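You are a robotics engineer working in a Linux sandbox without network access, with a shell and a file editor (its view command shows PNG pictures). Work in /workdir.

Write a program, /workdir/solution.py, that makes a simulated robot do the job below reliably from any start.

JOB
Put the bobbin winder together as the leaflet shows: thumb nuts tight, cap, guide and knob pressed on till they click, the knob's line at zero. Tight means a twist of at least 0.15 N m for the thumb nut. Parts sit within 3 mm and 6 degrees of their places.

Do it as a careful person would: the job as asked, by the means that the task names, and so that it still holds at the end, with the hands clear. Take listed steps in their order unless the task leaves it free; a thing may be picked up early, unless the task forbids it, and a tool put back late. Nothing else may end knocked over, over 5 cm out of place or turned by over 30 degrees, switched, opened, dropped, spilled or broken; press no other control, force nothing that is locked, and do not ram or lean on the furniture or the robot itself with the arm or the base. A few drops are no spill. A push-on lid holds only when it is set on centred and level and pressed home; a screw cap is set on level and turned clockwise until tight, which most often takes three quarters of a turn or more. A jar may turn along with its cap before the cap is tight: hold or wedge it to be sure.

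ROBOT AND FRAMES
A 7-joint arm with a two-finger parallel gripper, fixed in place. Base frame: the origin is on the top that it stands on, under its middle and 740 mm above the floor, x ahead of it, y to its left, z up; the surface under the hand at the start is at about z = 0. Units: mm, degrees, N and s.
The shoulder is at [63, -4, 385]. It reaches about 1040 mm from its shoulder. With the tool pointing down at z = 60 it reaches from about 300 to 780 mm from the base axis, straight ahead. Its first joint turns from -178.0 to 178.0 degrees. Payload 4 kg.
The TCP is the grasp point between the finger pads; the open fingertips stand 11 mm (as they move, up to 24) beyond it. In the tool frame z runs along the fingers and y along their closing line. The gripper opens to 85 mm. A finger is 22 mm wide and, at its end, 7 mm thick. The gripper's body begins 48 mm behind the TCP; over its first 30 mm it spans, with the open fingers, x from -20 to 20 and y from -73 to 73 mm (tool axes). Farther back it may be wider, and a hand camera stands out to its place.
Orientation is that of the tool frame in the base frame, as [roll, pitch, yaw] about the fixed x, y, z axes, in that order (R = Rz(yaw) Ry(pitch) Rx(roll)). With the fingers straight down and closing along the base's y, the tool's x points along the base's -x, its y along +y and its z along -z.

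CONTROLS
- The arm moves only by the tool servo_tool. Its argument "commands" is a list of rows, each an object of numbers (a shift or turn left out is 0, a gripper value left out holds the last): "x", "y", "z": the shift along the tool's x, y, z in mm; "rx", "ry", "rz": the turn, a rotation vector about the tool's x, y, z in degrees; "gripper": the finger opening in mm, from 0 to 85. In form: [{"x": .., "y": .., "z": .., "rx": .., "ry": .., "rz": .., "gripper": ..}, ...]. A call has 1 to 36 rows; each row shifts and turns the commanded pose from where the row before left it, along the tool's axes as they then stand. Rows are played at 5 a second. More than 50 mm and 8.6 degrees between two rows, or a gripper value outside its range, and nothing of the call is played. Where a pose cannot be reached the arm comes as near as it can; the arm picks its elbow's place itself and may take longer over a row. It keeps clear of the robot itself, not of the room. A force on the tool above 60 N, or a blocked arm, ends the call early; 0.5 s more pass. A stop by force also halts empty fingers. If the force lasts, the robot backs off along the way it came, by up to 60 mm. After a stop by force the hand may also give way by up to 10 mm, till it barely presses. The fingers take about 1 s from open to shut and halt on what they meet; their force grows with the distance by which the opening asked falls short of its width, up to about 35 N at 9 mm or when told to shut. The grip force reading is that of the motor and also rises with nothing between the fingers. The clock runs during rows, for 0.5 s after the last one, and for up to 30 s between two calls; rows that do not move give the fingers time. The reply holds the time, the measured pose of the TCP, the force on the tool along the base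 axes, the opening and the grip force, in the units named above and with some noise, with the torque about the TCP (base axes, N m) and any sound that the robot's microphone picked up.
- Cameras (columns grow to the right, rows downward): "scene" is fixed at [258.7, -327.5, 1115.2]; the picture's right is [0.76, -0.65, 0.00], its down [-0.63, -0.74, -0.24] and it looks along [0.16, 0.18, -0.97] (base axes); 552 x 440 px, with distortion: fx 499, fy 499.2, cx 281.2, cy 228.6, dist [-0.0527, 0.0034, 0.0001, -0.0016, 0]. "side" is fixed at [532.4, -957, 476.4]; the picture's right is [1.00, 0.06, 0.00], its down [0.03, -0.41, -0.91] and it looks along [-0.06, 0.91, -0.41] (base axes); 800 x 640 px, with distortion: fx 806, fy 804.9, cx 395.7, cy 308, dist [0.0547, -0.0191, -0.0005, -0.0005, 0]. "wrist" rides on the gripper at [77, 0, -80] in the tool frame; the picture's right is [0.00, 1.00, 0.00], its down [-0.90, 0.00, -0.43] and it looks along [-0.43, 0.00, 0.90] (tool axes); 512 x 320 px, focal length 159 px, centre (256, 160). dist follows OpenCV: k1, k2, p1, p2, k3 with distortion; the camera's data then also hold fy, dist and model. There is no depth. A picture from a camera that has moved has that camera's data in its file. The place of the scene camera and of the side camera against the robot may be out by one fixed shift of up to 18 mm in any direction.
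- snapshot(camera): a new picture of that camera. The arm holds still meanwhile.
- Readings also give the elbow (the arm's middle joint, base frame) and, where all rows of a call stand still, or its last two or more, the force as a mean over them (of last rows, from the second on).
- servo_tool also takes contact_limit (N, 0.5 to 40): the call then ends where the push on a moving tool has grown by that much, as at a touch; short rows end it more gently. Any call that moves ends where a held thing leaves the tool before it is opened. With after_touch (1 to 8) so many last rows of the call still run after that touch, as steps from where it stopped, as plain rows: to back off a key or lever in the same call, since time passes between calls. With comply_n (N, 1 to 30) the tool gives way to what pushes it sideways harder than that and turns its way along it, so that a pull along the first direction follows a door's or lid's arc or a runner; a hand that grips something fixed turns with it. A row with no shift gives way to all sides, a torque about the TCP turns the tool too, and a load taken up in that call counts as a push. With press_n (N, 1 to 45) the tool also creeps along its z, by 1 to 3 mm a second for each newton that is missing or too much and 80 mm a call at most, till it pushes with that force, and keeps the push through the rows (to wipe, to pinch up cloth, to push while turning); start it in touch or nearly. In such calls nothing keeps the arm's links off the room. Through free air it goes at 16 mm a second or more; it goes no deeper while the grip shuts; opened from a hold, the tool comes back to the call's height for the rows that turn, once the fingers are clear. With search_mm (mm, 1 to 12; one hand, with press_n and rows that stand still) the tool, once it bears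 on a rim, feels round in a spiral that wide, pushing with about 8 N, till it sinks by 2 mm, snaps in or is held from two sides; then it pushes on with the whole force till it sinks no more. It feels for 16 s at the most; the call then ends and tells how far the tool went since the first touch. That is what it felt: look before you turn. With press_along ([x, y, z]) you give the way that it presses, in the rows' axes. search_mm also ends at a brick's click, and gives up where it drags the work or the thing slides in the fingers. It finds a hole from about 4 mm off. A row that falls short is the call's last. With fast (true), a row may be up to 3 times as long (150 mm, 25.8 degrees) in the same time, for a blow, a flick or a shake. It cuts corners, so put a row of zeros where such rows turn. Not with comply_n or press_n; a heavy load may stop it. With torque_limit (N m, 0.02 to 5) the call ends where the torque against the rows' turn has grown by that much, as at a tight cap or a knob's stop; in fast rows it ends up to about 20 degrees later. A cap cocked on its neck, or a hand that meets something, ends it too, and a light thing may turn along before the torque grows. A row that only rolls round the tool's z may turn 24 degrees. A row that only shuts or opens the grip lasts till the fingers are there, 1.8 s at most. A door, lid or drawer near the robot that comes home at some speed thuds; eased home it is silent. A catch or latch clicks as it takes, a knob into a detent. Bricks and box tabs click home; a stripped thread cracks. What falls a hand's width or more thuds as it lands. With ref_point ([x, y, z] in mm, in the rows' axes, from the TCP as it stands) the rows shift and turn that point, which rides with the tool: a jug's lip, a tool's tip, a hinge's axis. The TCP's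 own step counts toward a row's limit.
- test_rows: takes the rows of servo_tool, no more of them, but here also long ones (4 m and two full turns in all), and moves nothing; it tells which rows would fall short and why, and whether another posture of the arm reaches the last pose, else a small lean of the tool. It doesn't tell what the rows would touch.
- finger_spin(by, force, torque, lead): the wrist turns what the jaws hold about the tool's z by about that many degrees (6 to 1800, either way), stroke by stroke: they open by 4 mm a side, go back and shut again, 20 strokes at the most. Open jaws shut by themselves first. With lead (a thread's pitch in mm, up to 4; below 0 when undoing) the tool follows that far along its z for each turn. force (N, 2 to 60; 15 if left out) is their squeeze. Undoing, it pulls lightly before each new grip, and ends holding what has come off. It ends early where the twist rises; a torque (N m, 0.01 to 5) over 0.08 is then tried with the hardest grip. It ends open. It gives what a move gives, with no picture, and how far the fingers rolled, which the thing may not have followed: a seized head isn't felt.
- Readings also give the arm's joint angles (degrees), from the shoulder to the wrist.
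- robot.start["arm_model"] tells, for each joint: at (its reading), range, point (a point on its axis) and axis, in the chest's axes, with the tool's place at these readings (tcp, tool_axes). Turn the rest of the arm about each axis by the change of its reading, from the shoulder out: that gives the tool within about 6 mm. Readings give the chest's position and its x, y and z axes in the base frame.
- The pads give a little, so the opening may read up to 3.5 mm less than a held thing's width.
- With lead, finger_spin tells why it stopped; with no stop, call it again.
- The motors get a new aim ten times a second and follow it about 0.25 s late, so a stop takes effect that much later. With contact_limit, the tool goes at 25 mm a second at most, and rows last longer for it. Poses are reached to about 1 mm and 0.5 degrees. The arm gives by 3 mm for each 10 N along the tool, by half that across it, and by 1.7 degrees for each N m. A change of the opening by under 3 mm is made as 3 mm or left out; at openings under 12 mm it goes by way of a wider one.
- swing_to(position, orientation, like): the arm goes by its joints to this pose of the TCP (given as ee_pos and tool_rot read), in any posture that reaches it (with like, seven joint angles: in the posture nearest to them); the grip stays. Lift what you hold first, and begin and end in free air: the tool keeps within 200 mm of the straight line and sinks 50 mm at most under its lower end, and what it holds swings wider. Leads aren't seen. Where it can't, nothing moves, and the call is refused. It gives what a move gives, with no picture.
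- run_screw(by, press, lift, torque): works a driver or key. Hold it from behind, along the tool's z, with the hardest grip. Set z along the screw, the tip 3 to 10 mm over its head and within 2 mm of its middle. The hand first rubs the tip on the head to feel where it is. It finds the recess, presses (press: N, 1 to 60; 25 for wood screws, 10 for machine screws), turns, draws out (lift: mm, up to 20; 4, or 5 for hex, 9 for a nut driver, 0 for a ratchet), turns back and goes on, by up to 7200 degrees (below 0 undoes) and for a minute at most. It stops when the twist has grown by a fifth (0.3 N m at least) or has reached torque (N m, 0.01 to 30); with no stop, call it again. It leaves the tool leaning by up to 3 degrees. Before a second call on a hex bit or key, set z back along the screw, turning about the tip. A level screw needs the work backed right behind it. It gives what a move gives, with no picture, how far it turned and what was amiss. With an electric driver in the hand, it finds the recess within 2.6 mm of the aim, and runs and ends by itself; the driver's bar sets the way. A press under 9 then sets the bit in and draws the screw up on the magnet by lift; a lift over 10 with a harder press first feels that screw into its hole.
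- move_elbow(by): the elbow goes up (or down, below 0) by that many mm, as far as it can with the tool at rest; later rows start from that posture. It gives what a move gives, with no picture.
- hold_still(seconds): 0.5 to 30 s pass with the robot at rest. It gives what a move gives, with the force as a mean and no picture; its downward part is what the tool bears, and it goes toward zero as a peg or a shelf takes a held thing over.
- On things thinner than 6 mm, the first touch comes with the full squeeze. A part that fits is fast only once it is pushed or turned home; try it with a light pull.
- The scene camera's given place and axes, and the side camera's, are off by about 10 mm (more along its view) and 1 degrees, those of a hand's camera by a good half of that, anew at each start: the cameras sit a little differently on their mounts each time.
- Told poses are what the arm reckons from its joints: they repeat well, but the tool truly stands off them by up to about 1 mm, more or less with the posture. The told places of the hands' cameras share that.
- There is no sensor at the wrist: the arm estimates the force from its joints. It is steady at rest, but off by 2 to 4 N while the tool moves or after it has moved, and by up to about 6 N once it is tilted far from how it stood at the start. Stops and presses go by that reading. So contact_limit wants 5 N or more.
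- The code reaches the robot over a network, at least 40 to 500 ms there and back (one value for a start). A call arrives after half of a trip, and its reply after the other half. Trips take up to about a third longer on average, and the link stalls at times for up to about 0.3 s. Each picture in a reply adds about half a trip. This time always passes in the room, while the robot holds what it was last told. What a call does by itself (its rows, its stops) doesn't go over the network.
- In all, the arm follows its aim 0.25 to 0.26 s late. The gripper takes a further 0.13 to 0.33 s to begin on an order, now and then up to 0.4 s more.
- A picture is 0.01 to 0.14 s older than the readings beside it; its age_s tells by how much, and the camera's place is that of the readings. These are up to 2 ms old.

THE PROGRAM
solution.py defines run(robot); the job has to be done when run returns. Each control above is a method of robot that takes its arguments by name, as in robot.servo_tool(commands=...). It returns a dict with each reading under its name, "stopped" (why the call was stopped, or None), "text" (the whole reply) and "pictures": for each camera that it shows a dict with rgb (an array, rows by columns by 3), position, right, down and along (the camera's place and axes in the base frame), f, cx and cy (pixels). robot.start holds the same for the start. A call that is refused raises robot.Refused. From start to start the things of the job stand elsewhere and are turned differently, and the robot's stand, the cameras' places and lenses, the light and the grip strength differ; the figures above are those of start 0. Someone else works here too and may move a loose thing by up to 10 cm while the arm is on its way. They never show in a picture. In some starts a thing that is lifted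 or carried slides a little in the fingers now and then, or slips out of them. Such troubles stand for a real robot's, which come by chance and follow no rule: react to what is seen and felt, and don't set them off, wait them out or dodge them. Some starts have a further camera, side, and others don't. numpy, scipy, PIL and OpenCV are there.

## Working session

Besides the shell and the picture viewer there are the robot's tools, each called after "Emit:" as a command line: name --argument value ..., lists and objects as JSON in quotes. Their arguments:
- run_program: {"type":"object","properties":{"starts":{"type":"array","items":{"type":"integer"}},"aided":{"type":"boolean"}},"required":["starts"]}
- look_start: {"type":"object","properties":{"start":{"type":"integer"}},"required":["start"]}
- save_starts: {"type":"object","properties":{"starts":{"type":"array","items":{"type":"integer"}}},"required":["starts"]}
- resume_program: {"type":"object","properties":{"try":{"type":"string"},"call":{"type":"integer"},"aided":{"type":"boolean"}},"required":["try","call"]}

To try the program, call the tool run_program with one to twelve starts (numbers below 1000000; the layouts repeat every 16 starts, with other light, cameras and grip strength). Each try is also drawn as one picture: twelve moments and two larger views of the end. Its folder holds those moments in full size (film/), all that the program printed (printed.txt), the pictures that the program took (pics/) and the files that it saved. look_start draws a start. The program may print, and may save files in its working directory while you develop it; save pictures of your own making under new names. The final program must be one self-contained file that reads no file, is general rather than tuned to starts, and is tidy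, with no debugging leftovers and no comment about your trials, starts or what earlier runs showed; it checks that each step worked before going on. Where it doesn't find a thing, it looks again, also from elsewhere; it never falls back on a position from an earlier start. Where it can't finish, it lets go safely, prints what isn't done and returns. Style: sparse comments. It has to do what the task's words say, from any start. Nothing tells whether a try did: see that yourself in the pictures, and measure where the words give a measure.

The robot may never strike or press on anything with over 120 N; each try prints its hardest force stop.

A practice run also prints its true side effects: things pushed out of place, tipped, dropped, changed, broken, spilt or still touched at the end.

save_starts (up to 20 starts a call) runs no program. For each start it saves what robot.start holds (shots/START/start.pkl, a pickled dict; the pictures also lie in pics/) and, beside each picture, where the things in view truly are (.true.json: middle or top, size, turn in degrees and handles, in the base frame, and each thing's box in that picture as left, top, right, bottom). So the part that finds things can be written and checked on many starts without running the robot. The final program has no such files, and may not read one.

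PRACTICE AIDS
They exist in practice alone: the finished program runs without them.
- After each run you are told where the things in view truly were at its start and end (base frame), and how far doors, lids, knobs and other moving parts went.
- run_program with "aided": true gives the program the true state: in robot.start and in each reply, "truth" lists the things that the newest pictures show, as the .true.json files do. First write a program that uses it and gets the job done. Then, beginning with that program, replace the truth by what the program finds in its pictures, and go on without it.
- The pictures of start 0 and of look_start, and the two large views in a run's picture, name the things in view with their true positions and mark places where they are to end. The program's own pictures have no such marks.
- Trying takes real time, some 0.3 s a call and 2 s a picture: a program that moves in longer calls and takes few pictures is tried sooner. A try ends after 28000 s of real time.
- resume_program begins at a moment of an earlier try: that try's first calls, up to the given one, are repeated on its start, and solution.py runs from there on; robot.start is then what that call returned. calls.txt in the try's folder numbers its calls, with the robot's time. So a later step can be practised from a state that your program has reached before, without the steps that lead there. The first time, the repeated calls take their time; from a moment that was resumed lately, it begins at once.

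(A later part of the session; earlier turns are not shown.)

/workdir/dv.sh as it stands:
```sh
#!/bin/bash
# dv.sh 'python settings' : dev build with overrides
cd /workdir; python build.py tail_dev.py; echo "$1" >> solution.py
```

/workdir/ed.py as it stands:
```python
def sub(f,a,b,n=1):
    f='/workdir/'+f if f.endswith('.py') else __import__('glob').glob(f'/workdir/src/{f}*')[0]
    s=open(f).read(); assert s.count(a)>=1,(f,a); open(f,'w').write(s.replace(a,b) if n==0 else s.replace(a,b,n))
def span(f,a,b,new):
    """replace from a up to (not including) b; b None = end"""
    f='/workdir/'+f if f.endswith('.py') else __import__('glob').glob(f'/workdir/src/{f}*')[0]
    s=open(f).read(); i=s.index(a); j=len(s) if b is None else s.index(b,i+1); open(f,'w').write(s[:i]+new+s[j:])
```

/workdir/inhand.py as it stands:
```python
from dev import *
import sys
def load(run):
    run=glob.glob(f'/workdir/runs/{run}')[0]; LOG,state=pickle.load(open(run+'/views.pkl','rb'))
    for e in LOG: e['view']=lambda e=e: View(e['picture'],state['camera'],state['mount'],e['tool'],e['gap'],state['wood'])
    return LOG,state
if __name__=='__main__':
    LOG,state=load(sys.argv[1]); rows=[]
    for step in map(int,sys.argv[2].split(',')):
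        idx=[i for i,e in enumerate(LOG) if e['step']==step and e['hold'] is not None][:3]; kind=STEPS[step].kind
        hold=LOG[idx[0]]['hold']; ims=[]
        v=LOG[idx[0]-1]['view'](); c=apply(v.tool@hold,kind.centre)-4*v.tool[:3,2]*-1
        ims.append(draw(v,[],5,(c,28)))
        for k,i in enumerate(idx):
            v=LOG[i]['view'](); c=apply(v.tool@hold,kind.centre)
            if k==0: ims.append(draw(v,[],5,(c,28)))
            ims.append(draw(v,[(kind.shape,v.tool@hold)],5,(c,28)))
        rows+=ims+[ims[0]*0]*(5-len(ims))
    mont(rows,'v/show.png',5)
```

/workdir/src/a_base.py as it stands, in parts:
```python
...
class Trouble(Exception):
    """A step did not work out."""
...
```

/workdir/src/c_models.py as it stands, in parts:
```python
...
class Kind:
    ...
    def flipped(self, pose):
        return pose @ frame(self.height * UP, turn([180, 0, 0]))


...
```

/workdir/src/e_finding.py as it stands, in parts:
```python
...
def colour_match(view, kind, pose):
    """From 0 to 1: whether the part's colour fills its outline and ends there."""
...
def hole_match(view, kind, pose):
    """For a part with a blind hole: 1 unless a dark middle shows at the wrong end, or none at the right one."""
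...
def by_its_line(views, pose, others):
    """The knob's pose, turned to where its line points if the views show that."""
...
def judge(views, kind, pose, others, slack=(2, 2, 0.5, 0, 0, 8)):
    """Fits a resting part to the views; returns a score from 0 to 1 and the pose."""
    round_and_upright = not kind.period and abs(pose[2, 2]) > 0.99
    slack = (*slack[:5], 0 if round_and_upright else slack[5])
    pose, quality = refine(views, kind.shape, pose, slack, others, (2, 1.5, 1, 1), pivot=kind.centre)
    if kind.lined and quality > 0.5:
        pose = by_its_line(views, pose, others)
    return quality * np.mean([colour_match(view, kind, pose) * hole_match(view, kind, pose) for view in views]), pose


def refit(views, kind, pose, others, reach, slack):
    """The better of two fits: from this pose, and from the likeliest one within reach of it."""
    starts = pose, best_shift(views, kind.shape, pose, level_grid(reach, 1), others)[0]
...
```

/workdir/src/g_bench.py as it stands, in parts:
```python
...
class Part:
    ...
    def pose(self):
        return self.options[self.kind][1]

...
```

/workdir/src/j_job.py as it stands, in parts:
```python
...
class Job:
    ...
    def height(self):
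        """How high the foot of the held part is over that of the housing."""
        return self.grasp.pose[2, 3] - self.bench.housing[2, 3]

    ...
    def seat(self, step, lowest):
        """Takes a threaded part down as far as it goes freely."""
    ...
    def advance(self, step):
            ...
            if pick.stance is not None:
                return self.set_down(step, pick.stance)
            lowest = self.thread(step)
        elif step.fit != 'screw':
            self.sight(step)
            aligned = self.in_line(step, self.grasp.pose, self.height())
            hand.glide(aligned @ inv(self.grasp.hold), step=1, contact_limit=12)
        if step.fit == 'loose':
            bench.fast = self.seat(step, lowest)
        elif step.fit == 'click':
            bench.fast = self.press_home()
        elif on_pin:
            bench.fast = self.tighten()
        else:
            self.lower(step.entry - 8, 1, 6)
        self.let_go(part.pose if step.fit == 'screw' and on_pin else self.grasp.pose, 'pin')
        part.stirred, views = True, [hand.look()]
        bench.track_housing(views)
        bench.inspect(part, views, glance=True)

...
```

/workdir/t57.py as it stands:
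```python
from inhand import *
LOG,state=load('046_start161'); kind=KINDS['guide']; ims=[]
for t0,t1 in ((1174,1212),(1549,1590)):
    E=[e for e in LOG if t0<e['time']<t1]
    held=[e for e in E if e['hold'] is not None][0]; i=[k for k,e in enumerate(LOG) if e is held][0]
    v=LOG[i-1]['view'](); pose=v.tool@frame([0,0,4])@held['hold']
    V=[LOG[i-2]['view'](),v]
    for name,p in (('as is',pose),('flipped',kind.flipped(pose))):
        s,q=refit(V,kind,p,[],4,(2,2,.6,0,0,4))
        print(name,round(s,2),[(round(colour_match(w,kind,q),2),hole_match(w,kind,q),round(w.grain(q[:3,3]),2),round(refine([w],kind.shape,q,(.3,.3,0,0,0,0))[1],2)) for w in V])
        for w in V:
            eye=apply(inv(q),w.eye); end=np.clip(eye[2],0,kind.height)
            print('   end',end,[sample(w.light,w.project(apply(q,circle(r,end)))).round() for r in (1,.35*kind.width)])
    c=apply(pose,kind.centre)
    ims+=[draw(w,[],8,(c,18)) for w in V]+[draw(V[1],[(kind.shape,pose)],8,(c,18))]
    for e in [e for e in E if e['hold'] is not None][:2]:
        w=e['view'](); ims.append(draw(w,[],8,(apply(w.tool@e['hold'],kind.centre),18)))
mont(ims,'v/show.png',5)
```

```bash
cd /workdir && cat src/a_base.py src/c_models.py src/g_bench.py
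```

```text
"""Assembles the bobbin winder in the order of its leaflet.

Parts are found by fitting their outlines to the hand camera's pictures. Lengths are in mm, angles
in degrees, and poses are 4 x 4 matrices in the base frame unless their name says otherwise.
"""
import collections
import copy
import itertools
import re

import cv2
import numpy as np
from scipy.optimize import least_squares, linear_sum_assignment
from scipy.spatial import cKDTree
from scipy.spatial.transform import Rotation
from scipy.stats import siegelslopes

UP = np.array([0.0, 0.0, 1.0])
inv = np.linalg.inv
norm = np.linalg.norm
CHANCE = np.random.default_rng(0)


class Trouble(Exception):
    """A step did not work out."""


class NoWay(Trouble):
    """The arm has no free way to a pose."""


class Lost(Trouble):
    """The part has left the fingers."""


def turn(vector):
    return Rotation.from_rotvec(np.radians(vector)).as_matrix()


def turn_of(matrix):
    return Rotation.from_matrix(matrix[:3, :3]).as_rotvec(degrees=True)


def frame(position=(0, 0, 0), rotation=None, yaw=0.0):
    pose = np.eye(4)
    pose[:3, :3] = turn([0, 0, yaw]) if rotation is None else rotation
    pose[:3, 3] = position
    return pose


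def shifted(pose, by):
    return frame(pose[:3, 3] + by, pose[:3, :3])


def nudged(pose, step):
    return frame(pose[:3, 3] + step[:3], turn(step[3:]) @ pose[:3, :3])


def apply(pose, points):
    return np.asarray(points, float) @ pose[:3, :3].T + pose[:3, 3]


def heading(vector):
    return np.degrees(np.arctan2(vector[1], vector[0]))


def wrap(angle):
    return (angle + 180) % 360 - 180


def lean_of(pose):
    return np.degrees(np.arccos(np.clip(pose[2, 2], -1, 1)))


def apart(a, b, point=(0, 0, 0)):
    """How far one of their points lies apart in two poses, and how far they are turned apart."""
    return norm(apply(a, point) - apply(b, point)), norm(turn_of(inv(a) @ b))


def pointing_down(yaw, tilt=0.0):
    """Tool axes with the camera toward yaw, leaning about the closing line; tilt > 0 lifts it."""
    return turn([0, 0, yaw]) @ np.diag([1.0, -1.0, -1.0]) @ turn([0, tilt, 0])
# ---------------------------------------------------------------- the winder and its surroundings

DECK, BLOCK, RACK_TOP = 54.0, 63.2, 12.5
STUD, SPINDLE, PIVOT = (7.9, -36.0), (93.9, -38.0), (100.0, 36.0)
GUIDE_PIN, KNOB_PIN, CONE_PIN, SOCKET = (37.9, 32.0), (-72.1, -38.0), (-92.1, 32.0), (-27.1, 32.0)


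def pin(at, radius, foot, top):
    return lathe((radius, foot), (radius, top - 0.6 * radius), (0.55 * radius, top), at=at)


def square(half, z, at=(0, 0)):
    return rectangle(at[0] - half, at[0] + half, at[1] - half, at[1] + half, z)


def post(half, z0, z1, at=(0, 0), edges='all'):
    return [Piece(square(half, z0, at), square(half, z1, at), False, edges)]


def ring(radius, height, bore, edges='all'):
    return Shape(lathe((radius, 0), (radius, height), edges=edges), [circle(bore, height)])


def turned(*profile, bore, under=()):
    return Shape(lathe(*profile), [circle(bore, profile[-1][1])] + [circle(radius, 0) for radius in under])


HOUSING = Shape(
    box(-129.5, 129.5, -69.5, 69.5, 0, 51.8, 'top outline') + box(-127, 127, -67, 67, 50, 53.8, 'none')
    + post(11.85, DECK, 77.1, SOCKET) + box(90.4, 109.6, 4.5, 47.5, DECK, BLOCK)
    + pin(CONE_PIN, 3.85, DECK, 116.1) + pin(STUD, 2.7, DECK, 104) + pin(SPINDLE, 2.7, DECK, 84.3)
    + pin(PIVOT, 2.7, BLOCK, 86.1) + pin((100, 12), 1.4, BLOCK, 69.6)
    + [piece for at in (GUIDE_PIN, KNOB_PIN)
       for piece in pin(at, 2.7, DECK, 65.6) + lathe((6.3, DECK), (6.3, 55.1), at=at)],
    [square(6.2, 77.1, SOCKET)], spacing=5)

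PEGS = {'disc': (170, 50), 'washer': (230, 110)}
RACK = Shape(box(-24.5, 254.5, -32, 32, 0, RACK_TOP) + post(13, RACK_TOP, 35.5)
             + [p for x in (50, 110, 170, 230) for p in lathe((5, RACK_TOP), (5, 23.5), at=(x, 0), edges='none')],
             [square(8.4, 35.5)], spacing=6)
FULL_RACK = Shape(RACK.pieces + [piece for name, radius in (('disc', 14.45), ('washer', 12.25)) for x in PEGS[name]
                                 for piece in lathe((radius, 24), (radius, 27), at=(x, 0))])

LEAFLET_SLOPE = 150 / 265
LEAFLET = Shape([Piece(rectangle(-210.5, 210.5, 3, 5, 4), rectangle(-210.5, 210.5, 150, 152, 265), False, 'outline'),
                 Piece(rectangle(-211, 211, 4, 192, 0), rectangle(-211, 211, 151, 154, 264), False, 'none')],
                spacing=12)
STAND = Shape(box(-90, 122, -130, 216, 67, 101) + lathe((111, 0), (111, 67))
              + lathe((55, 102), (55, 440), at=(60, 0)) + lathe((45, 102), (45, 800), at=(-50, 175)), spacing=8)


class Kind:
    """A sort of part, standing on z = 0 of its frame.

    period: the turn about z that leaves it the same, 0 if any does. square: it has flat sides to be
    taken by. tips: how far above its foot the fingertips go. flips: it is the same upside down.
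    blind: its hole is open at the foot only. lined: a line on its top shows its turn.
    """

    def __init__(self, name, colour, shape, width, period=0, square=False, tips=1.5, flips=False, soft=False):
        self.name, self.colour, self.shape, self.width = name, colour, shape, width
        self.period, self.square, self.tips, self.flips, self.soft = period, square, tips, flips, soft
        self.height = shape.corners[:, 2].max()
        self.blind, self.lined = name in ('cap', 'guide', 'knob'), name == 'knob'
        core = max(shape.pieces, key=lambda piece: np.ptp(np.vstack([piece.low, piece.high]), axis=0).prod())
        self.centre = core.middle
        self.core = np.vstack([core.middle + (np.vstack([core.low, core.high]) - core.middle) * s for s in (0.5, 0.75)])
        self.core_range = self.core.min(0), self.core.max(0)
        self.body = np.vstack([core.low, core.high]) if name == 'bar' else shape.corners
        self.usual = 'lying' if name in ('guide', 'mast') else 'upright'
        self.stances = {'upright': np.eye(3)}
        if not flips:
            self.stances['inverted'] = turn([180, 0, 0])
        if self.height > 0.15 * width:
            self.stances['lying'] = min((turn([angle, 0, 0]) for angle in np.arange(80, 100.1, 0.5)),
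                                        key=lambda rotation: self.resting(rotation)[2, 3] + (rotation @ self.centre)[2])

    def resting(self, rotation, at=(0, 0, 0)):
        """The pose, so turned, with its centre over a point and its lowest corner level with it."""
        offset = np.r_[(rotation @ self.centre)[:2], (self.shape.corners @ rotation[2]).min()]
        return frame(np.asarray(at) - offset, rotation)

    def flipped(self, pose):
        return pose @ frame(self.height * UP, turn([180, 0, 0]))


SQUEEZED_PAD = Shape([Piece(circle(26, 0) * [1, 0.88, 1], circle(26, 9) * [1, 0.88, 1], True, 'all')],
                     [circle(4.7, 9) * [1, 0.88, 1]])
PLAIN = ('black', 'grey', 'white')
NOSE = np.array([[37.2, -7.3, 0], [51.5, -2.8, 0], [51.5, 2.8, 0], [37.2, 7.3, 0]])
WIRE = [piece for s in (1, -1) for piece in box(*sorted((11 * s, 59 * s)), -1.5, 1.5, 21.5, 24.5, 'outline')
        + lathe((7.5, 21.5), (7.5, 24.5), at=(66 * s, 0))]
KINDS = {kind.name: kind for kind in (
    Kind('base', 'green', ring(16.3, 9.9, 3.6), 33, flips=True),
    Kind('washer', 'red', ring(12.25, 2.7, 3.8, 'outline'), 24.5, tips=-4.5, flips=True),
    Kind('disc', 'grey', ring(14.45, 2.9, 3.9, 'outline'), 30, tips=-4.5, flips=True),
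    Kind('spring', 'black', turned((10, 0), (10, 2), (9, 2), (9, 13.8), (10, 13.8), (10, 15.8), bore=3.7), 20,
         flips=True),
    Kind('nut', 'yellow', turned((7.1, 0), (7.1, 4.5), (11, 4.5), (12.2, 5.6), (12.2, 12.7), (11, 13.8),
                                 bore=3, under=(3.9, 6.8)), 24.5, tips=3),
    Kind('collar', 'black', ring(14.2, 9.4, 3.5), 29, flips=True),
    Kind('bobbin', 'grey', turned((12.7, 0), (12.7, 0.8), (5, 0.8), (5, 10.1), (12.7, 10.1), (12.7, 10.9), bore=3.1),
         25, tips=0.5, flips=True),
    Kind('cap', 'blue', turned((7.85, 0), (7.85, 12.4), (5.55, 16.1), bore=5.5, under=(3.9, 7.5)), 16),
    Kind('lever', 'red', Shape(box(-10.8, 37.2, -7.85, 7.85, 0, 9.8)
                               + [Piece(NOSE + 2.3 * UP, NOSE + 7.7 * UP, False, 'all')],
                               [circle(3.3, 9.8), circle(2.3, 9.8, (24, 0))]), 16, 360, True, flips=True),
    Kind('guide', 'white', Shape(lathe((7.3, 0), (7.3, 14.6), (5.1, 18.4), (7.3, 22.1), (7.3, 25.4), (5, 27.2)),
                                 [circle(2.7, 0)]), 15, tips=2),
    Kind('knob', 'black', Shape(lathe((14.25, 0), (14.25, 16), (13.3, 17.6)),
                                [rectangle(0.5, 13, -1.3, 1.3, 17.9), circle(3.9, 0), circle(13.9, 0)]), 28.5, 360),
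    Kind('pad', 'grey', ring(26.7, 8.5, 4.6), 53.5, tips=2.5, flips=True, soft=True),
    Kind('holder', 'yellow', turned((13.25, 0), (10.8, 41.5), bore=4.2, under=(4.8,)), 24, tips=18),
    Kind('cone', 'purple', turned((26.3, 0), (26.3, 7.5), (23.9, 7.5), (19.7, 81.7), (14.3, 88.6), (11.2, 88.6),
                                  (10.75, 100), bore=8), 43, tips=50),
    Kind('mast', 'grey', Shape(post(5.9, 0, 150)), 12, 90, True, tips=105, flips=True),
    Kind('bar', 'green', Shape(post(10.85, 0, 26.6) + WIRE, [square(7, 0)]), 22, 180, True, tips=7))}


class Step:
    """Where a part goes in the housing's frame.

    entry: the top of the pin or socket that takes it. key: the top of a second pin that sets its turn.
    """

    def __init__(self, name, at, seat, entry, fit='loose', yaw=0.0, key=None):
        self.kind, self.entry, self.fit = KINDS[name], entry, fit
        self.seat, self.height = frame([*at, seat], yaw=yaw), seat
        self.threaded = entry - 4.5 if key is None else key - 3


STEPS = [Step('base', STUD, 54, 104), Step('washer', STUD, 64, 104), Step('disc', STUD, 67, 104),
         Step('disc', STUD, 70, 104), Step('washer', STUD, 73, 104), Step('spring', STUD, 76, 104),
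         Step('nut', STUD, 92, 104, 'screw'),
         Step('collar', SPINDLE, 54, 84.3), Step('bobbin', SPINDLE, 64, 84.3), Step('cap', SPINDLE, 75, 84.3, 'click'),
         Step('lever', PIVOT, 63.8, 86.1, yaw=-90, key=69.6), Step('nut', PIVOT, 73.8, 86.1, 'screw'),
         Step('guide', GUIDE_PIN, 55, 65.6, 'click'), Step('knob', KNOB_PIN, 55, 65.6, 'click', yaw=180),
         Step('pad', CONE_PIN, 54, 116.1), Step('holder', CONE_PIN, 63, 116.1), Step('cone', CONE_PIN, 63, 116.1),
         Step('mast', SOCKET, 54, 77.1), Step('bar', SOCKET, 186, 204)]
# ---------------------------------------------------------------- what is where

class Part:
    """A loose thing, with a score and a pose for each kind that it could be.

    It stands on 'nothing' but a flat top, on the 'rack', or on its 'pin'.
    """

    def __init__(self, options, on='nothing'):
        self.options, self.on = options, on
        self.kind = max(options, key=lambda kind: options[kind][0])
        self.misses, self.stirred = 0, False

    @property
    def score(self):
        return self.options[self.kind][0]

    @property
    def pose(self):
        return self.options[self.kind][1]

    @property
    def centre(self):
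        return apply(self.pose, self.kind.centre)

    @property
    def solid(self):
        return self.kind.shape, self.pose

    @property
    def flat(self):
        return self.on == 'nothing' and np.ptp(apply(self.pose, self.kind.body)[:, 2]) < 5

    def put(self, pose, on):
        pose = self.kind.flipped(pose) if self.kind.flips and pose[2, 2] < -0.7 else pose
        self.options, self.on = {self.kind: (0.8, pose)}, on


class Bench:
    """The bench and the things on it, as last seen.

    fast: the part for the next step has been felt to seat, to click or to come tight.
    retakes: how often it has been taken again on its pin.
    """

    def __init__(self):
        self.outline = self.housing = self.leaflet = self.rack = None
        self.parts, self.mounted, self.steps = [], [], list(STEPS)
        self.surveyed, self.fast, self.retakes = False, False, 0

    def widen(self, views):
        known = [] if self.outline is None else [self.outline]
        self.outline = hull(np.vstack(known + [wood_seen(view) for view in views]))

    def find_fixtures(self, views):
        self.housing = find_housing(views, self.outline)
        if self.housing is not None:
            self.leaflet = find_leaflet(views, self.outline, self.housing)
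            self.rack = None
            self.rack = find_rack(views, self.outline, self.fixtures())
        if any(pose is None for pose in (self.housing, self.leaflet, self.rack)):
            return False
        self.parts = self.rack_parts()
        return True

    def rack_parts(self):
        """The parts of a full rack."""
        places = [(name, [x, 0, 24]) for name in PEGS for x in PEGS[name]] + [('mast', [0, 0, RACK_TOP + 1])]
        return [Part({KINDS[name]: (0.8, self.rack @ frame(at))}, 'rack') for name, at in places]

    def refit_fixtures(self, views):
        self.leaflet = refit_leaflet(views, self.leaflet)
        near = sorted(views, key=lambda view: norm(view.eye - apply(self.rack, [115, 0, 0])))[:4]
        others = [(HOUSING, self.housing), (LEAFLET, self.leaflet)]
        rack = best_shift(near, FULL_RACK, self.rack, level_grid(14, 2), others, half=1.2)[0]
        self.move_rack(refine(near, FULL_RACK, rack, (3, 3, 0, 0, 0, 2), others, (3, 2, 1.5, 1), step=2.5)[0])

    def move_rack(self, pose):
        for part in self.parts:
            if part.on == 'rack':
                part.put(pose @ inv(self.rack) @ part.pose, 'rack')
        self.rack = pose

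    def track_rack(self, views):
        others = [(shape, pose) for shape, pose in self.things() if shape is not RACK]
        pose = track(views, RACK, self.rack, others, 0.35)
        if pose is not None:
            self.move_rack(shifted(pose, -pose[2, 3] * UP))

    def rack_has_followed(self, views, motion, held):
        """Whether the rack fits the views better as hanging on a part that was so moved than on the bench."""
        others = [(shape, pose) for shape, pose in self.things() if shape is not RACK] + held
        risen = motion @ self.rack
        poses = [self.rack, shifted(risen, -risen[2, 3] * UP)]
        poses += [risen @ frame(rotation=turn([0, sag, 0])) for sag in (0, 3, 6)]
        fits = [refine(views, RACK, pose, (2, 2, 1, 0.5, 0.5, 2), others, (3, 2, 1.5, 1), step=2)[1] for pose in poses]
        print('   rack', np.round(fits, 2))  #DBG
        return max(fits[2:]) > max(*fits[:2], 0.4) + 0.1

    def track_housing(self, views, held=()):
        others = [(shape, pose) for shape, pose in self.things() if shape is not HOUSING]
        pose = track(views, HOUSING, shifted(self.housing, -self.housing[2, 3] * UP), others + list(held), 0.55)
        if pose is None:
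            raise Trouble('the housing is not where it was')
        self.housing = pose

    def fixtures(self):
        things = [(STAND, np.eye(4)), (HOUSING, self.housing), (LEAFLET, self.leaflet), (RACK, self.rack)]
        return ([(shape, pose) for shape, pose in things if pose is not None]
                + [(kind.shape, self.housing @ pose) for kind, pose in self.mounted])

    def things(self, without=None):
        return self.fixtures() + [part.solid for part in self.parts if part is not without and part.on != 'hand']

    def free_spots(self, foot, near, without):
        """Clear places on the bench within easy reach, best first."""
        spots = level_grid(640, 30) + foot
        spots = spots[(norm(spots - foot, axis=1) > 300) & (inside(self.outline, spots) > 90)]
        taken = np.vstack([apply(pose, shape.skin()[::5])[:, :2] for shape, pose in self.things(without)])
        clear = cKDTree(taken).query(spots[:, :2])[0]
        merit = np.minimum(clear, 130) - 0.05 * norm(spots - near, axis=1)
        merit -= 0.15 * abs(norm(spots - foot, axis=1) - 470)
        chosen = []
        for index in np.argsort(-merit):
            if clear[index] > 45 and all(norm(spots[index] - spot) > 70 for spot in chosen):
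                chosen.append(spots[index])
        return chosen

    def open_side(self, part, foot):
        """The level shift that gives a part the most room and keeps it on the top that bears it."""
        body, ground = apply(part.pose, part.kind.shape.corners), self.outline
        taken = np.vstack([apply(pose, shape.skin()) for shape, pose in self.things(part)])
        tree = cKDTree(taken[taken[:, 2] > body[:, 2].min() + 3, :2])
        if body[:, 2].min() > RACK_TOP / 2:
            shape, pose = (HOUSING, self.housing) if body[:, 2].min() > DECK - 10 else (RACK, self.rack)
            ground = hull(apply(pose, shape.corners)[:, :2])

        def merit(shift):
            room = min(tree.query((body + shift)[:, :2])[0].min(), inside(self.outline, body + shift).min(), 60)
            over = max(10 - inside(ground, part.centre + shift), 0)
            return room - 0.15 * abs(norm(part.centre + shift - foot) - 470) - 10 * over

        shifts = np.vstack([circle(length, 0) for length in (15, 25, 40)])
        return max(shifts, key=lambda shift: sum(merit(share * shift) for share in (0.3, 0.6, 1)))

    def scan(self, views):
        """Brings the loose parts up to date with these views."""
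        for part in [part for part in self.parts if part.on == 'nothing']:
            core = apply(part.pose, part.kind.core)
            seen = [view for view in views if view.shows(core, self.things(part), 6, 0).all()]
            view = min(seen, key=lambda view: norm(view.eye - part.centre), default=None)
            if view and view.grain(part.centre) < 2.5 and view.share(view.wood, core) > 0.6:
                print('   gone', part.kind.name, part.centre.round())  #DBG
                self.parts.remove(part)
        wanted = [step.kind for step in self.steps]
        placed = [part.kind for part in self.parts if part.on != 'nothing']
        kinds = [kind for kind in KINDS.values() if wanted.count(kind) > placed.count(kind)]
        for view in views:
            sure = [part for part in self.parts
                    if part.on != 'nothing' or part.score > 0.55 or part.kind.name == 'cone']
            known = self.fixtures() + [part.solid for part in sure]
            for colour, pixel, area in blobs(view, known, self.outline):
                options = identify(view, views, kinds, colour, pixel, area, known)
                if options:
                    self.admit(Part(options))

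    def admit(self, part):
        """Adds a part, or pools it with those already known at its place."""

        def is_same(other):
            colours, widths = {other.kind.colour, part.kind.colour}, (other.kind.width, part.kind.width)
            alike = len(colours) == 1 or colours <= set(PLAIN)
            if alike and other.on == 'nothing' and overlap(other.solid, part.solid):
                return True
            return norm(other.centre - part.centre) < (0.4 * sum(widths) + 4 if alike else 0.5 * max(widths) + 2)

        rivals = list(filter(is_same, self.parts))
        options = {}
        for kind, (score, pose) in itertools.chain(*(one.options.items() for one in [*rivals, part])):
            if score > options.get(kind, (0,))[0]:
                options[kind] = score, pose
        best = Part(options)
        if best.score > 0.3 and all(other.on == 'nothing' for other in rivals):
            kept = rivals[0] if rivals else part
            if not rivals: print('   new', best.kind.name, round(best.score, 2), best.centre.round(), lean_of(best.pose).round())  #DBG
            kept.options, kept.kind = options, best.kind
            kept.stirred |= self.surveyed and not rivals
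            self.parts = [other for other in self.parts if other not in rivals] + [kept]

    def review(self, part, views):
        """Judges a part anew from closer views. If it is not seen, it is first doubted and then forgotten."""
        if part.on == 'rack':
            self.track_rack(views)
        # The rack tells the turn of what it holds better than their own outlines do.
        others, (reach, swing) = self.things(part), {'nothing': (6, 8), 'pin': (3, 8), 'rack': (3, 0)}[part.on]
        options = {kind: refit(views, kind, pose, others, reach, (2, 2, 0.5, 0, 0, swing))
                   for kind, (_, pose) in part.options.items()}
        print('   review', {k.name: round(float(v[0]), 2) for k, v in options.items()}, apply(options[part.kind][1], part.kind.centre).round(1))  #DBG
        # The mast mirrors what is round it; only the fingers can tell that it has left the rack.
        if part.on == 'rack' and part.kind.name == 'mast' and part.misses < 2:
            options[part.kind] = 0.8, options[part.kind][1]
        if max(score for score, _ in options.values()) >= 0.3:
            part.options, part.stirred = options, False
        elif part.stirred:
            self.parts.remove(part)
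        else:
            part.stirred = True

    def settle(self, part, views, least=0.3):
        """Finds out how a part rests that has been dropped or moved."""
        kind, others = part.kind, self.things(part)
        floor = apply(part.pose, kind.shape.corners)[:, 2].min()
        spot = np.r_[part.centre[:2], min((0.0, RACK_TOP, DECK, BLOCK), key=lambda level: abs(level - floor))]
        score, pose = seek(views, kind, spot, 16, others)
        if score < 0.55:
            leaning = seek_leaning(views, kind, spot, 22, others)
            score, pose = leaning if leaning[0] > max(score + 0.12, 0.4) else (score, pose)
        print('   settled', round(score, 2), pose is not None and (apply(pose, kind.centre).round(), lean_of(pose).round()), pose is not None and truth_of(JOB[0], kind, pose), len(views))  #DBG
        part.options[kind], part.stirred = (score, part.pose if pose is None else pose), False
        if score < least:
            del part.options[kind]
            if max([score for score, _ in part.options.values()] + [0]) < 0.4:
                self.parts.remove(part)
            else:
                part.kind = Part(part.options).kind

    def missing(self):
        return {step.kind for step, part in zip(self.steps, self.share_out()) if part is None}

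    def on_pin(self, part, views):
        """The score and the pose of the next step's part, if it stands anywhere on its pin."""
        step, others = self.steps[0], self.things(part)
        kind, seat = step.kind, self.housing @ step.seat
        start, slack = seat @ frame(yaw=heading((inv(seat) @ part.pose)[:, 0])), (0.5, 0.5, 1.5, 0, 0, 4)
        heights = np.array_split(np.arange(0, step.entry - step.height + 2, 0.5)[:, None] * UP, 2)
        home = judge(views, kind, start, others, slack)
        leans = level_grid(45, 9) if kind.height < 0.4 * kind.width else level_grid(15, 7)
        cocked = [start @ frame(rotation=turn(lean)) for lean in leans]
        high = max((best_of([best_shift(views, kind.shape, pose, shifts, others) for pose in cocked], 2, views, kind,
                            others, (0.7, 0.7, 1.5, 4, 4, 4)) for shifts in heights), key=lambda fit: fit[0])
        print('   on pin', round(home[0], 2), (inv(seat) @ home[1])[:3, 3].round(1), '|', round(high[0], 2), (inv(seat) @ high[1])[:3, 3].round(1), lean_of(high[1]).round(), self.fast, truth_of(JOB[0], kind, home[1]))  #DBG
        score, pose = high if high[0] > home[0] + 0.15 else home
        # A fit that reaches below the seat is that of the part's twin underneath.
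        twin = self.mounted and self.mounted[-1][0] is kind and apply(inv(seat) @ pose, kind.body)[:, 2].min() < -2.5
        return 0.0 if twin and not self.fast else score, pose

    def is_home(self, pose):
        """Whether the next step is done if its part sits so."""
        step = self.steps[0]
        off, period = inv(self.housing @ step.seat) @ pose, step.kind.period or 1
        askew = abs((heading(off[:, 0]) + period / 2) % period - period / 2)
        print('   tick', off[:3, 3].round(1), round(askew, 1))  #DBG
        in_line = askew < (6 if step.kind.square else min(2.2 + 0.6 * self.retakes, 5))
        return in_line and (self.fast or step.fit == 'loose') and off[2, 3] < (4 if self.fast else 2.6)

    def inspect(self, part, views, glance=False):
        """Finds how a part sits on its pin. A glance counts only if it bears out what was felt."""
        score, pose = self.on_pin(part, views)
        part.stirred = glance and (part.kind.lined or not (self.fast and score > 0.45 and self.is_home(pose)))
        if score > (0.2 if self.fast else 0.4):
            part.put(pose, 'pin')
        elif not part.stirred:
            self.parts.remove(part)

    def share_out(self):
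        """The part for each of the steps still to do, or None where there is none."""
        wanted = [step.kind for step in self.steps]
        scores = np.array([[part.options.get(kind, (0,))[0] for part in self.parts] + [0] for kind in wanted])
        merits = np.where(scores > np.maximum(0.6 * scores.max(0), 0.29), scores - 0.2, 0) ** 2
        shares = [None] * len(wanted)
        for row, column in zip(*linear_sum_assignment(merits, maximize=True)):
            if merits[row, column]:
                shares[row] = self.parts[column]
                shares[row].kind = wanted[row]
        return shares

    def candidates(self):
        """The parts that suit the next step; one that is on its pin rules the others out."""
        parts = [part for part in self.share_out() if part and part.kind is self.steps[0].kind]
        return [part for part in parts if part.on == 'pin'] or sorted(parts, key=lambda part: part.misses)

    def tick_off(self):
        """Counts the next step as done if its part was last seen home on its pin."""
        part = next((part for part in self.parts if part.on == 'pin'), None)
        if part is None or part.stirred or not self.is_home(part.pose):
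            return False
        seat = self.steps.pop(0).seat
        self.parts.remove(part)
        self.mounted.append((part.kind, seat @ frame(yaw=heading((inv(self.housing @ seat) @ part.pose)[:, 0]))))
        self.fast, self.retakes = False, 0
        return True
```

```bash
cd /workdir && cp -r src src_old10 && python - <<'E'
from ed import *
sub('e','''        pose = by_its_line(views, pose, others)
    return quality * np.mean([colour_match(view, kind, pose) * hole_match(view, kind, pose) for view in views]), pose
''','''        pose = by_its_line(views, pose, others)
    # Colour cannot tell which way round a part lies; its hole has to.
    ways = [pose, kind.flipped(pose)] if kind.blind and abs(pose[2, 2]) < 0.5 else [pose]
    colours = [max(colour_match(view, kind, way) for way in ways) * hole_match(view, kind, pose) for view in views]
    return quality * np.mean(colours), pose
''')
sub('j','''            bench.fast = self.seat(step, lowest)
''','''            bench.fast = self.seat(step, lowest)
            if not (bench.fast or on_pin or step.kind.soft) and self.height() > step.threaded + 1:
                raise Trouble('the part has stayed at the tip of its pin')
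''')
E
./dv.sh 'pass' && OMP_NUM_THREADS=1 timeout 300 python t57.py; grep -n "enter\|down\|TROUBLE" runs/046_start153/log.txt | head -40
```

```text
2534 lines
as is 0.29 [(np.float64(1.0), 0.6, np.float64(1.34), np.float64(0.65)), (np.float64(0.46), 0.6, np.float64(0.95), np.float64(0.68))]
   end 27.2 [array([60., 60., 59., 57., 55., 53., 51., 50., 48., 46., 44., 43., 41., 41., 41., 41., 41., 41., 42., 43., 45., 46., 48., 49., 50., 51., 52., 52., 54., 56., 58., 59.], dtype=float32), array([ 86.,  85.,  84.,  80.,  87.,  88.,  91.,  91.,  92.,  93.,  91.,  92.,  92.,  93.,  95.,  94.,  99., 103., 106., 103.,  98.,  96.,  92.,  93.,  92.,  90.,  87.,  82.,  80.,  80.,  84.,  87.],
      dtype=float32)]
   end 27.2 [array([44., 42., 39., 37., 34., 31., 28., 25., 23., 21., 19., 17., 16., 15., 15., 14., 14., 15., 16., 17., 18., 21., 27., 32., 35., 39., 41., 43., 44., 45., 45., 45.], dtype=float32), array([43., 42., 46., 51., 56., 60., 65., 69., 72., 72., 73., 72., 71., 72., 74., 75., 75., 76., 74., 76., 78., 77., 75., 74., 74., 73., 71., 68., 61., 54., 51., 45.], dtype=float32)]
flipped 0.49 [(np.float64(0.62), 1.0, np.float64(1.18), np.float64(0.66)), (np.float64(0.27), 1.0, np.float64(0.79), np.float64(0.63))]
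   end 0.0 [array([48., 47., 47., 46., 46., 46., 45., 45., 45., 45., 44., 43., 42., 40., 38., 38., 38., 37., 37., 37., 37., 39., 40., 41., 42., 43., 44., 45., 45., 46., 47., 48.], dtype=float32), array([ 74.,  75.,  74.,  71.,  76.,  83.,  86.,  89.,  91.,  93.,  97., 104., 108., 114., 113., 120., 121., 119., 112., 112., 108., 104.,  98.,  94.,  95.,  92.,  90.,  88.,  84.,  79.,  77.,  75.],
      dtype=float32)]
   end 0.0 [array([28., 29., 30., 30., 30., 28., 26., 24., 21., 19., 17., 15., 14., 13., 13., 13., 13., 14., 14., 15., 15., 16., 17., 17., 18., 19., 21., 22., 23., 25., 26., 27.], dtype=float32), array([43., 47., 52., 56., 64., 70., 72., 74., 74., 75., 76., 78., 76., 74., 74., 77., 75., 73., 73., 72., 70., 72., 73., 72., 71., 71., 67., 62., 58., 55., 51., 45.], dtype=float32)]
as is 0.5 [(1.0, 1.0, np.float64(1.35), np.float64(0.33)), (1.0, 1.0, np.float64(0.96), np.float64(0.62))]
   end 27.2 [array([146., 148., 150., 154., 157., 160., 162., 165., 167., 169., 170., 172., 173., 173., 173., 172., 172., 171., 170., 168., 166., 163., 160., 157., 154., 152., 149., 147., 146., 145., 145., 145.],
      dtype=float32), array([115., 122., 133., 145., 154., 168., 178., 186., 193., 198., 201., 204., 209., 219., 230., 235., 233., 229., 224., 216., 207., 198., 186., 184., 189., 181., 147., 121., 103.,  94.,  94., 105.],
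      dtype=float32)]
   end 27.2 [array([115., 116., 119., 120., 123., 125., 127., 129., 130., 132., 133., 134., 135., 136., 137., 137., 136., 134., 131., 128., 126., 123., 121., 119., 116., 114., 113., 112., 111., 111., 113., 113.],
      dtype=float32), array([ 83.,  86.,  91.,  96., 103., 113., 123., 130., 138., 140., 145., 153., 159., 170., 177., 167., 161., 163., 181., 185., 168., 141., 131., 132., 127., 120., 112., 100.,  86.,  71.,  70.,  79.],
      dtype=float32)]
flipped 0.28 [(1.0, 0.6, np.float64(1.19), np.float64(0.33)), (1.0, 0.6, np.float64(0.79), np.float64(0.56))]
   end 0.0 [array([149., 148., 148., 149., 149., 151., 153., 155., 158., 161., 164., 168., 170., 173., 174., 176., 176., 177., 176., 176., 175., 173., 172., 170., 168., 166., 163., 160., 157., 154., 153., 151.],
      dtype=float32), array([108.,  99.,  93.,  97., 114., 136., 171., 200., 202., 186., 191., 201., 211., 222., 229., 231., 233., 236., 237., 227., 214., 206., 202., 198., 193., 186., 177., 165., 153., 138., 128., 117.],
      dtype=float32)]
   end 0.0 [array([115., 113., 112., 111., 112., 112., 113., 114., 116., 118., 120., 123., 127., 131., 134., 137., 139., 141., 141., 141., 139., 138., 135., 133., 132., 130., 128., 126., 123., 121., 119., 117.],
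      dtype=float32), array([ 84.,  77.,  71.,  80.,  95., 110., 119., 127., 141., 155., 138., 146., 165., 182., 177., 161., 159., 163., 174., 177., 165., 156., 149., 145., 141., 135., 129., 117., 107., 100.,  93.,  88.],
      dtype=float32)]
23:   enter 0.0  -6.2 off [-0.2 -0.1] F [-1.6, 1.0, 1.8]
25:   down 53.9 want 53.7 [-0.3 -0.2 -0.1] 0.8
39:   enter 0.0  -5.8 off [-0.1  0.2] F [-1.8, 2.3, 0.7]
41:   down 100.6 want 69.7 [ 1.   1.6 36.6] 0.71
54:   enter 0.0  -6.9 off [ 0.1 -0.2] F [-1.5, 0.8, 0.7]
56:   down 68.6 want 68.6 [-0.  -0.   4.6] 0.75
70:   enter 0.0  -6.6 off [-0.3  0.1] F [-1.2, 1.2, 1.4]
72:   down 70.6 want 71.9 [-0.3  0.2  3.6] 0.75
86:   enter 0.0  -6.2 off [-0.4 -0.4] F [-1.4, 1.5, 1.4]
88:   down 72.7 want 74.1 [-0.2 -0.1  2.7] 0.83
107:   enter 0.0  -5.9 off [ 0.3 -0.1] F [-1.2, 0.8, -1.0]
109:   down 72.9 want 73.6 [ 1.2 -0.1 -0.1] 0.47
123:   enter 0.0  -5.6 off [-0.2 -0.1] F [-0.8, 1.6, 1.4]
125:   down 74.8 want 75.9 [-0.4  0.2 -1.2] 0.53
138:   enter 0.0 BLOCKED -6.1 off [ 0.1 -0.7] F [-0.2, 1.4, 1.5]
161:   enter 0.0  -6.0 off [-0.3  0.3] F [0.0, 1.2, 0.3]
163:   down 54.3 want 54.1 [-0.5  0.2  0.3] 0.69
176:   enter 0.0 BLOCKED -1.5 off [ 0.3 -0.6] F [0.1, 0.0, -0.2]
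179:   down 64.6 want 63.9 [ 0.  -1.3  0.6] 0.72
192:   enter 0.0  -6.2 off [-0.4  0.3] F [-0.5, 1.3, 0.7]
206:   enter 0.0  -20.8 off [ 0.2 -0. ] F [-0.7, 2.2, 1.3]
208:   down 64.1 want 63.8 [-0.2  0.2  0.3] 0.77
222:   enter 0.0 BLOCKED -6.2 off [0.1 0.2] F [-0.1, 0.3, -0.6]
254:   enter 0.0  -6.4 off [-0.2 -0. ] F [-1.2, 1.7, -0.5]
268:   enter 0.0 BLOCKED -1.6 off [-0.1 -0.5] F [-1.5, 2.4, -0.5]
283:   enter 0.0 BLOCKED -3.1 off [ 0.2 -0.3] F [-0.5, 0.6, 0.3]
296:   enter 0.0  -5.9 off [-0.1 -0.3] F [-1.2, 2.7, -1.0]
298:   down 62.5 want 63.0 [-0.2 -0.2 -0.5] 0.42
311:   enter 0.0  -6.2 off [-0.3 -0.6] F [0.6, 0.2, -1.1]
313:   down 63.9 want 63.4 [-0.1  0.7  0.9] 0.76
330:   enter 0.0  -6.3 off [-0.  0.] F [0.9, 1.9, 0.0]
332:   down 54.2 want 53.8 [1.2 0.3 0.2] 0.62
341:   TROUBLE 2374.9 the part slipped out of the fingers
358:   enter 0.0  -6.0 off [ 0.4 -0. ] F [1.1, 2.5, 0.8]
360:   down 185.2 want 186.1 [ 0.4  0.4 -0.8] 0.58
```

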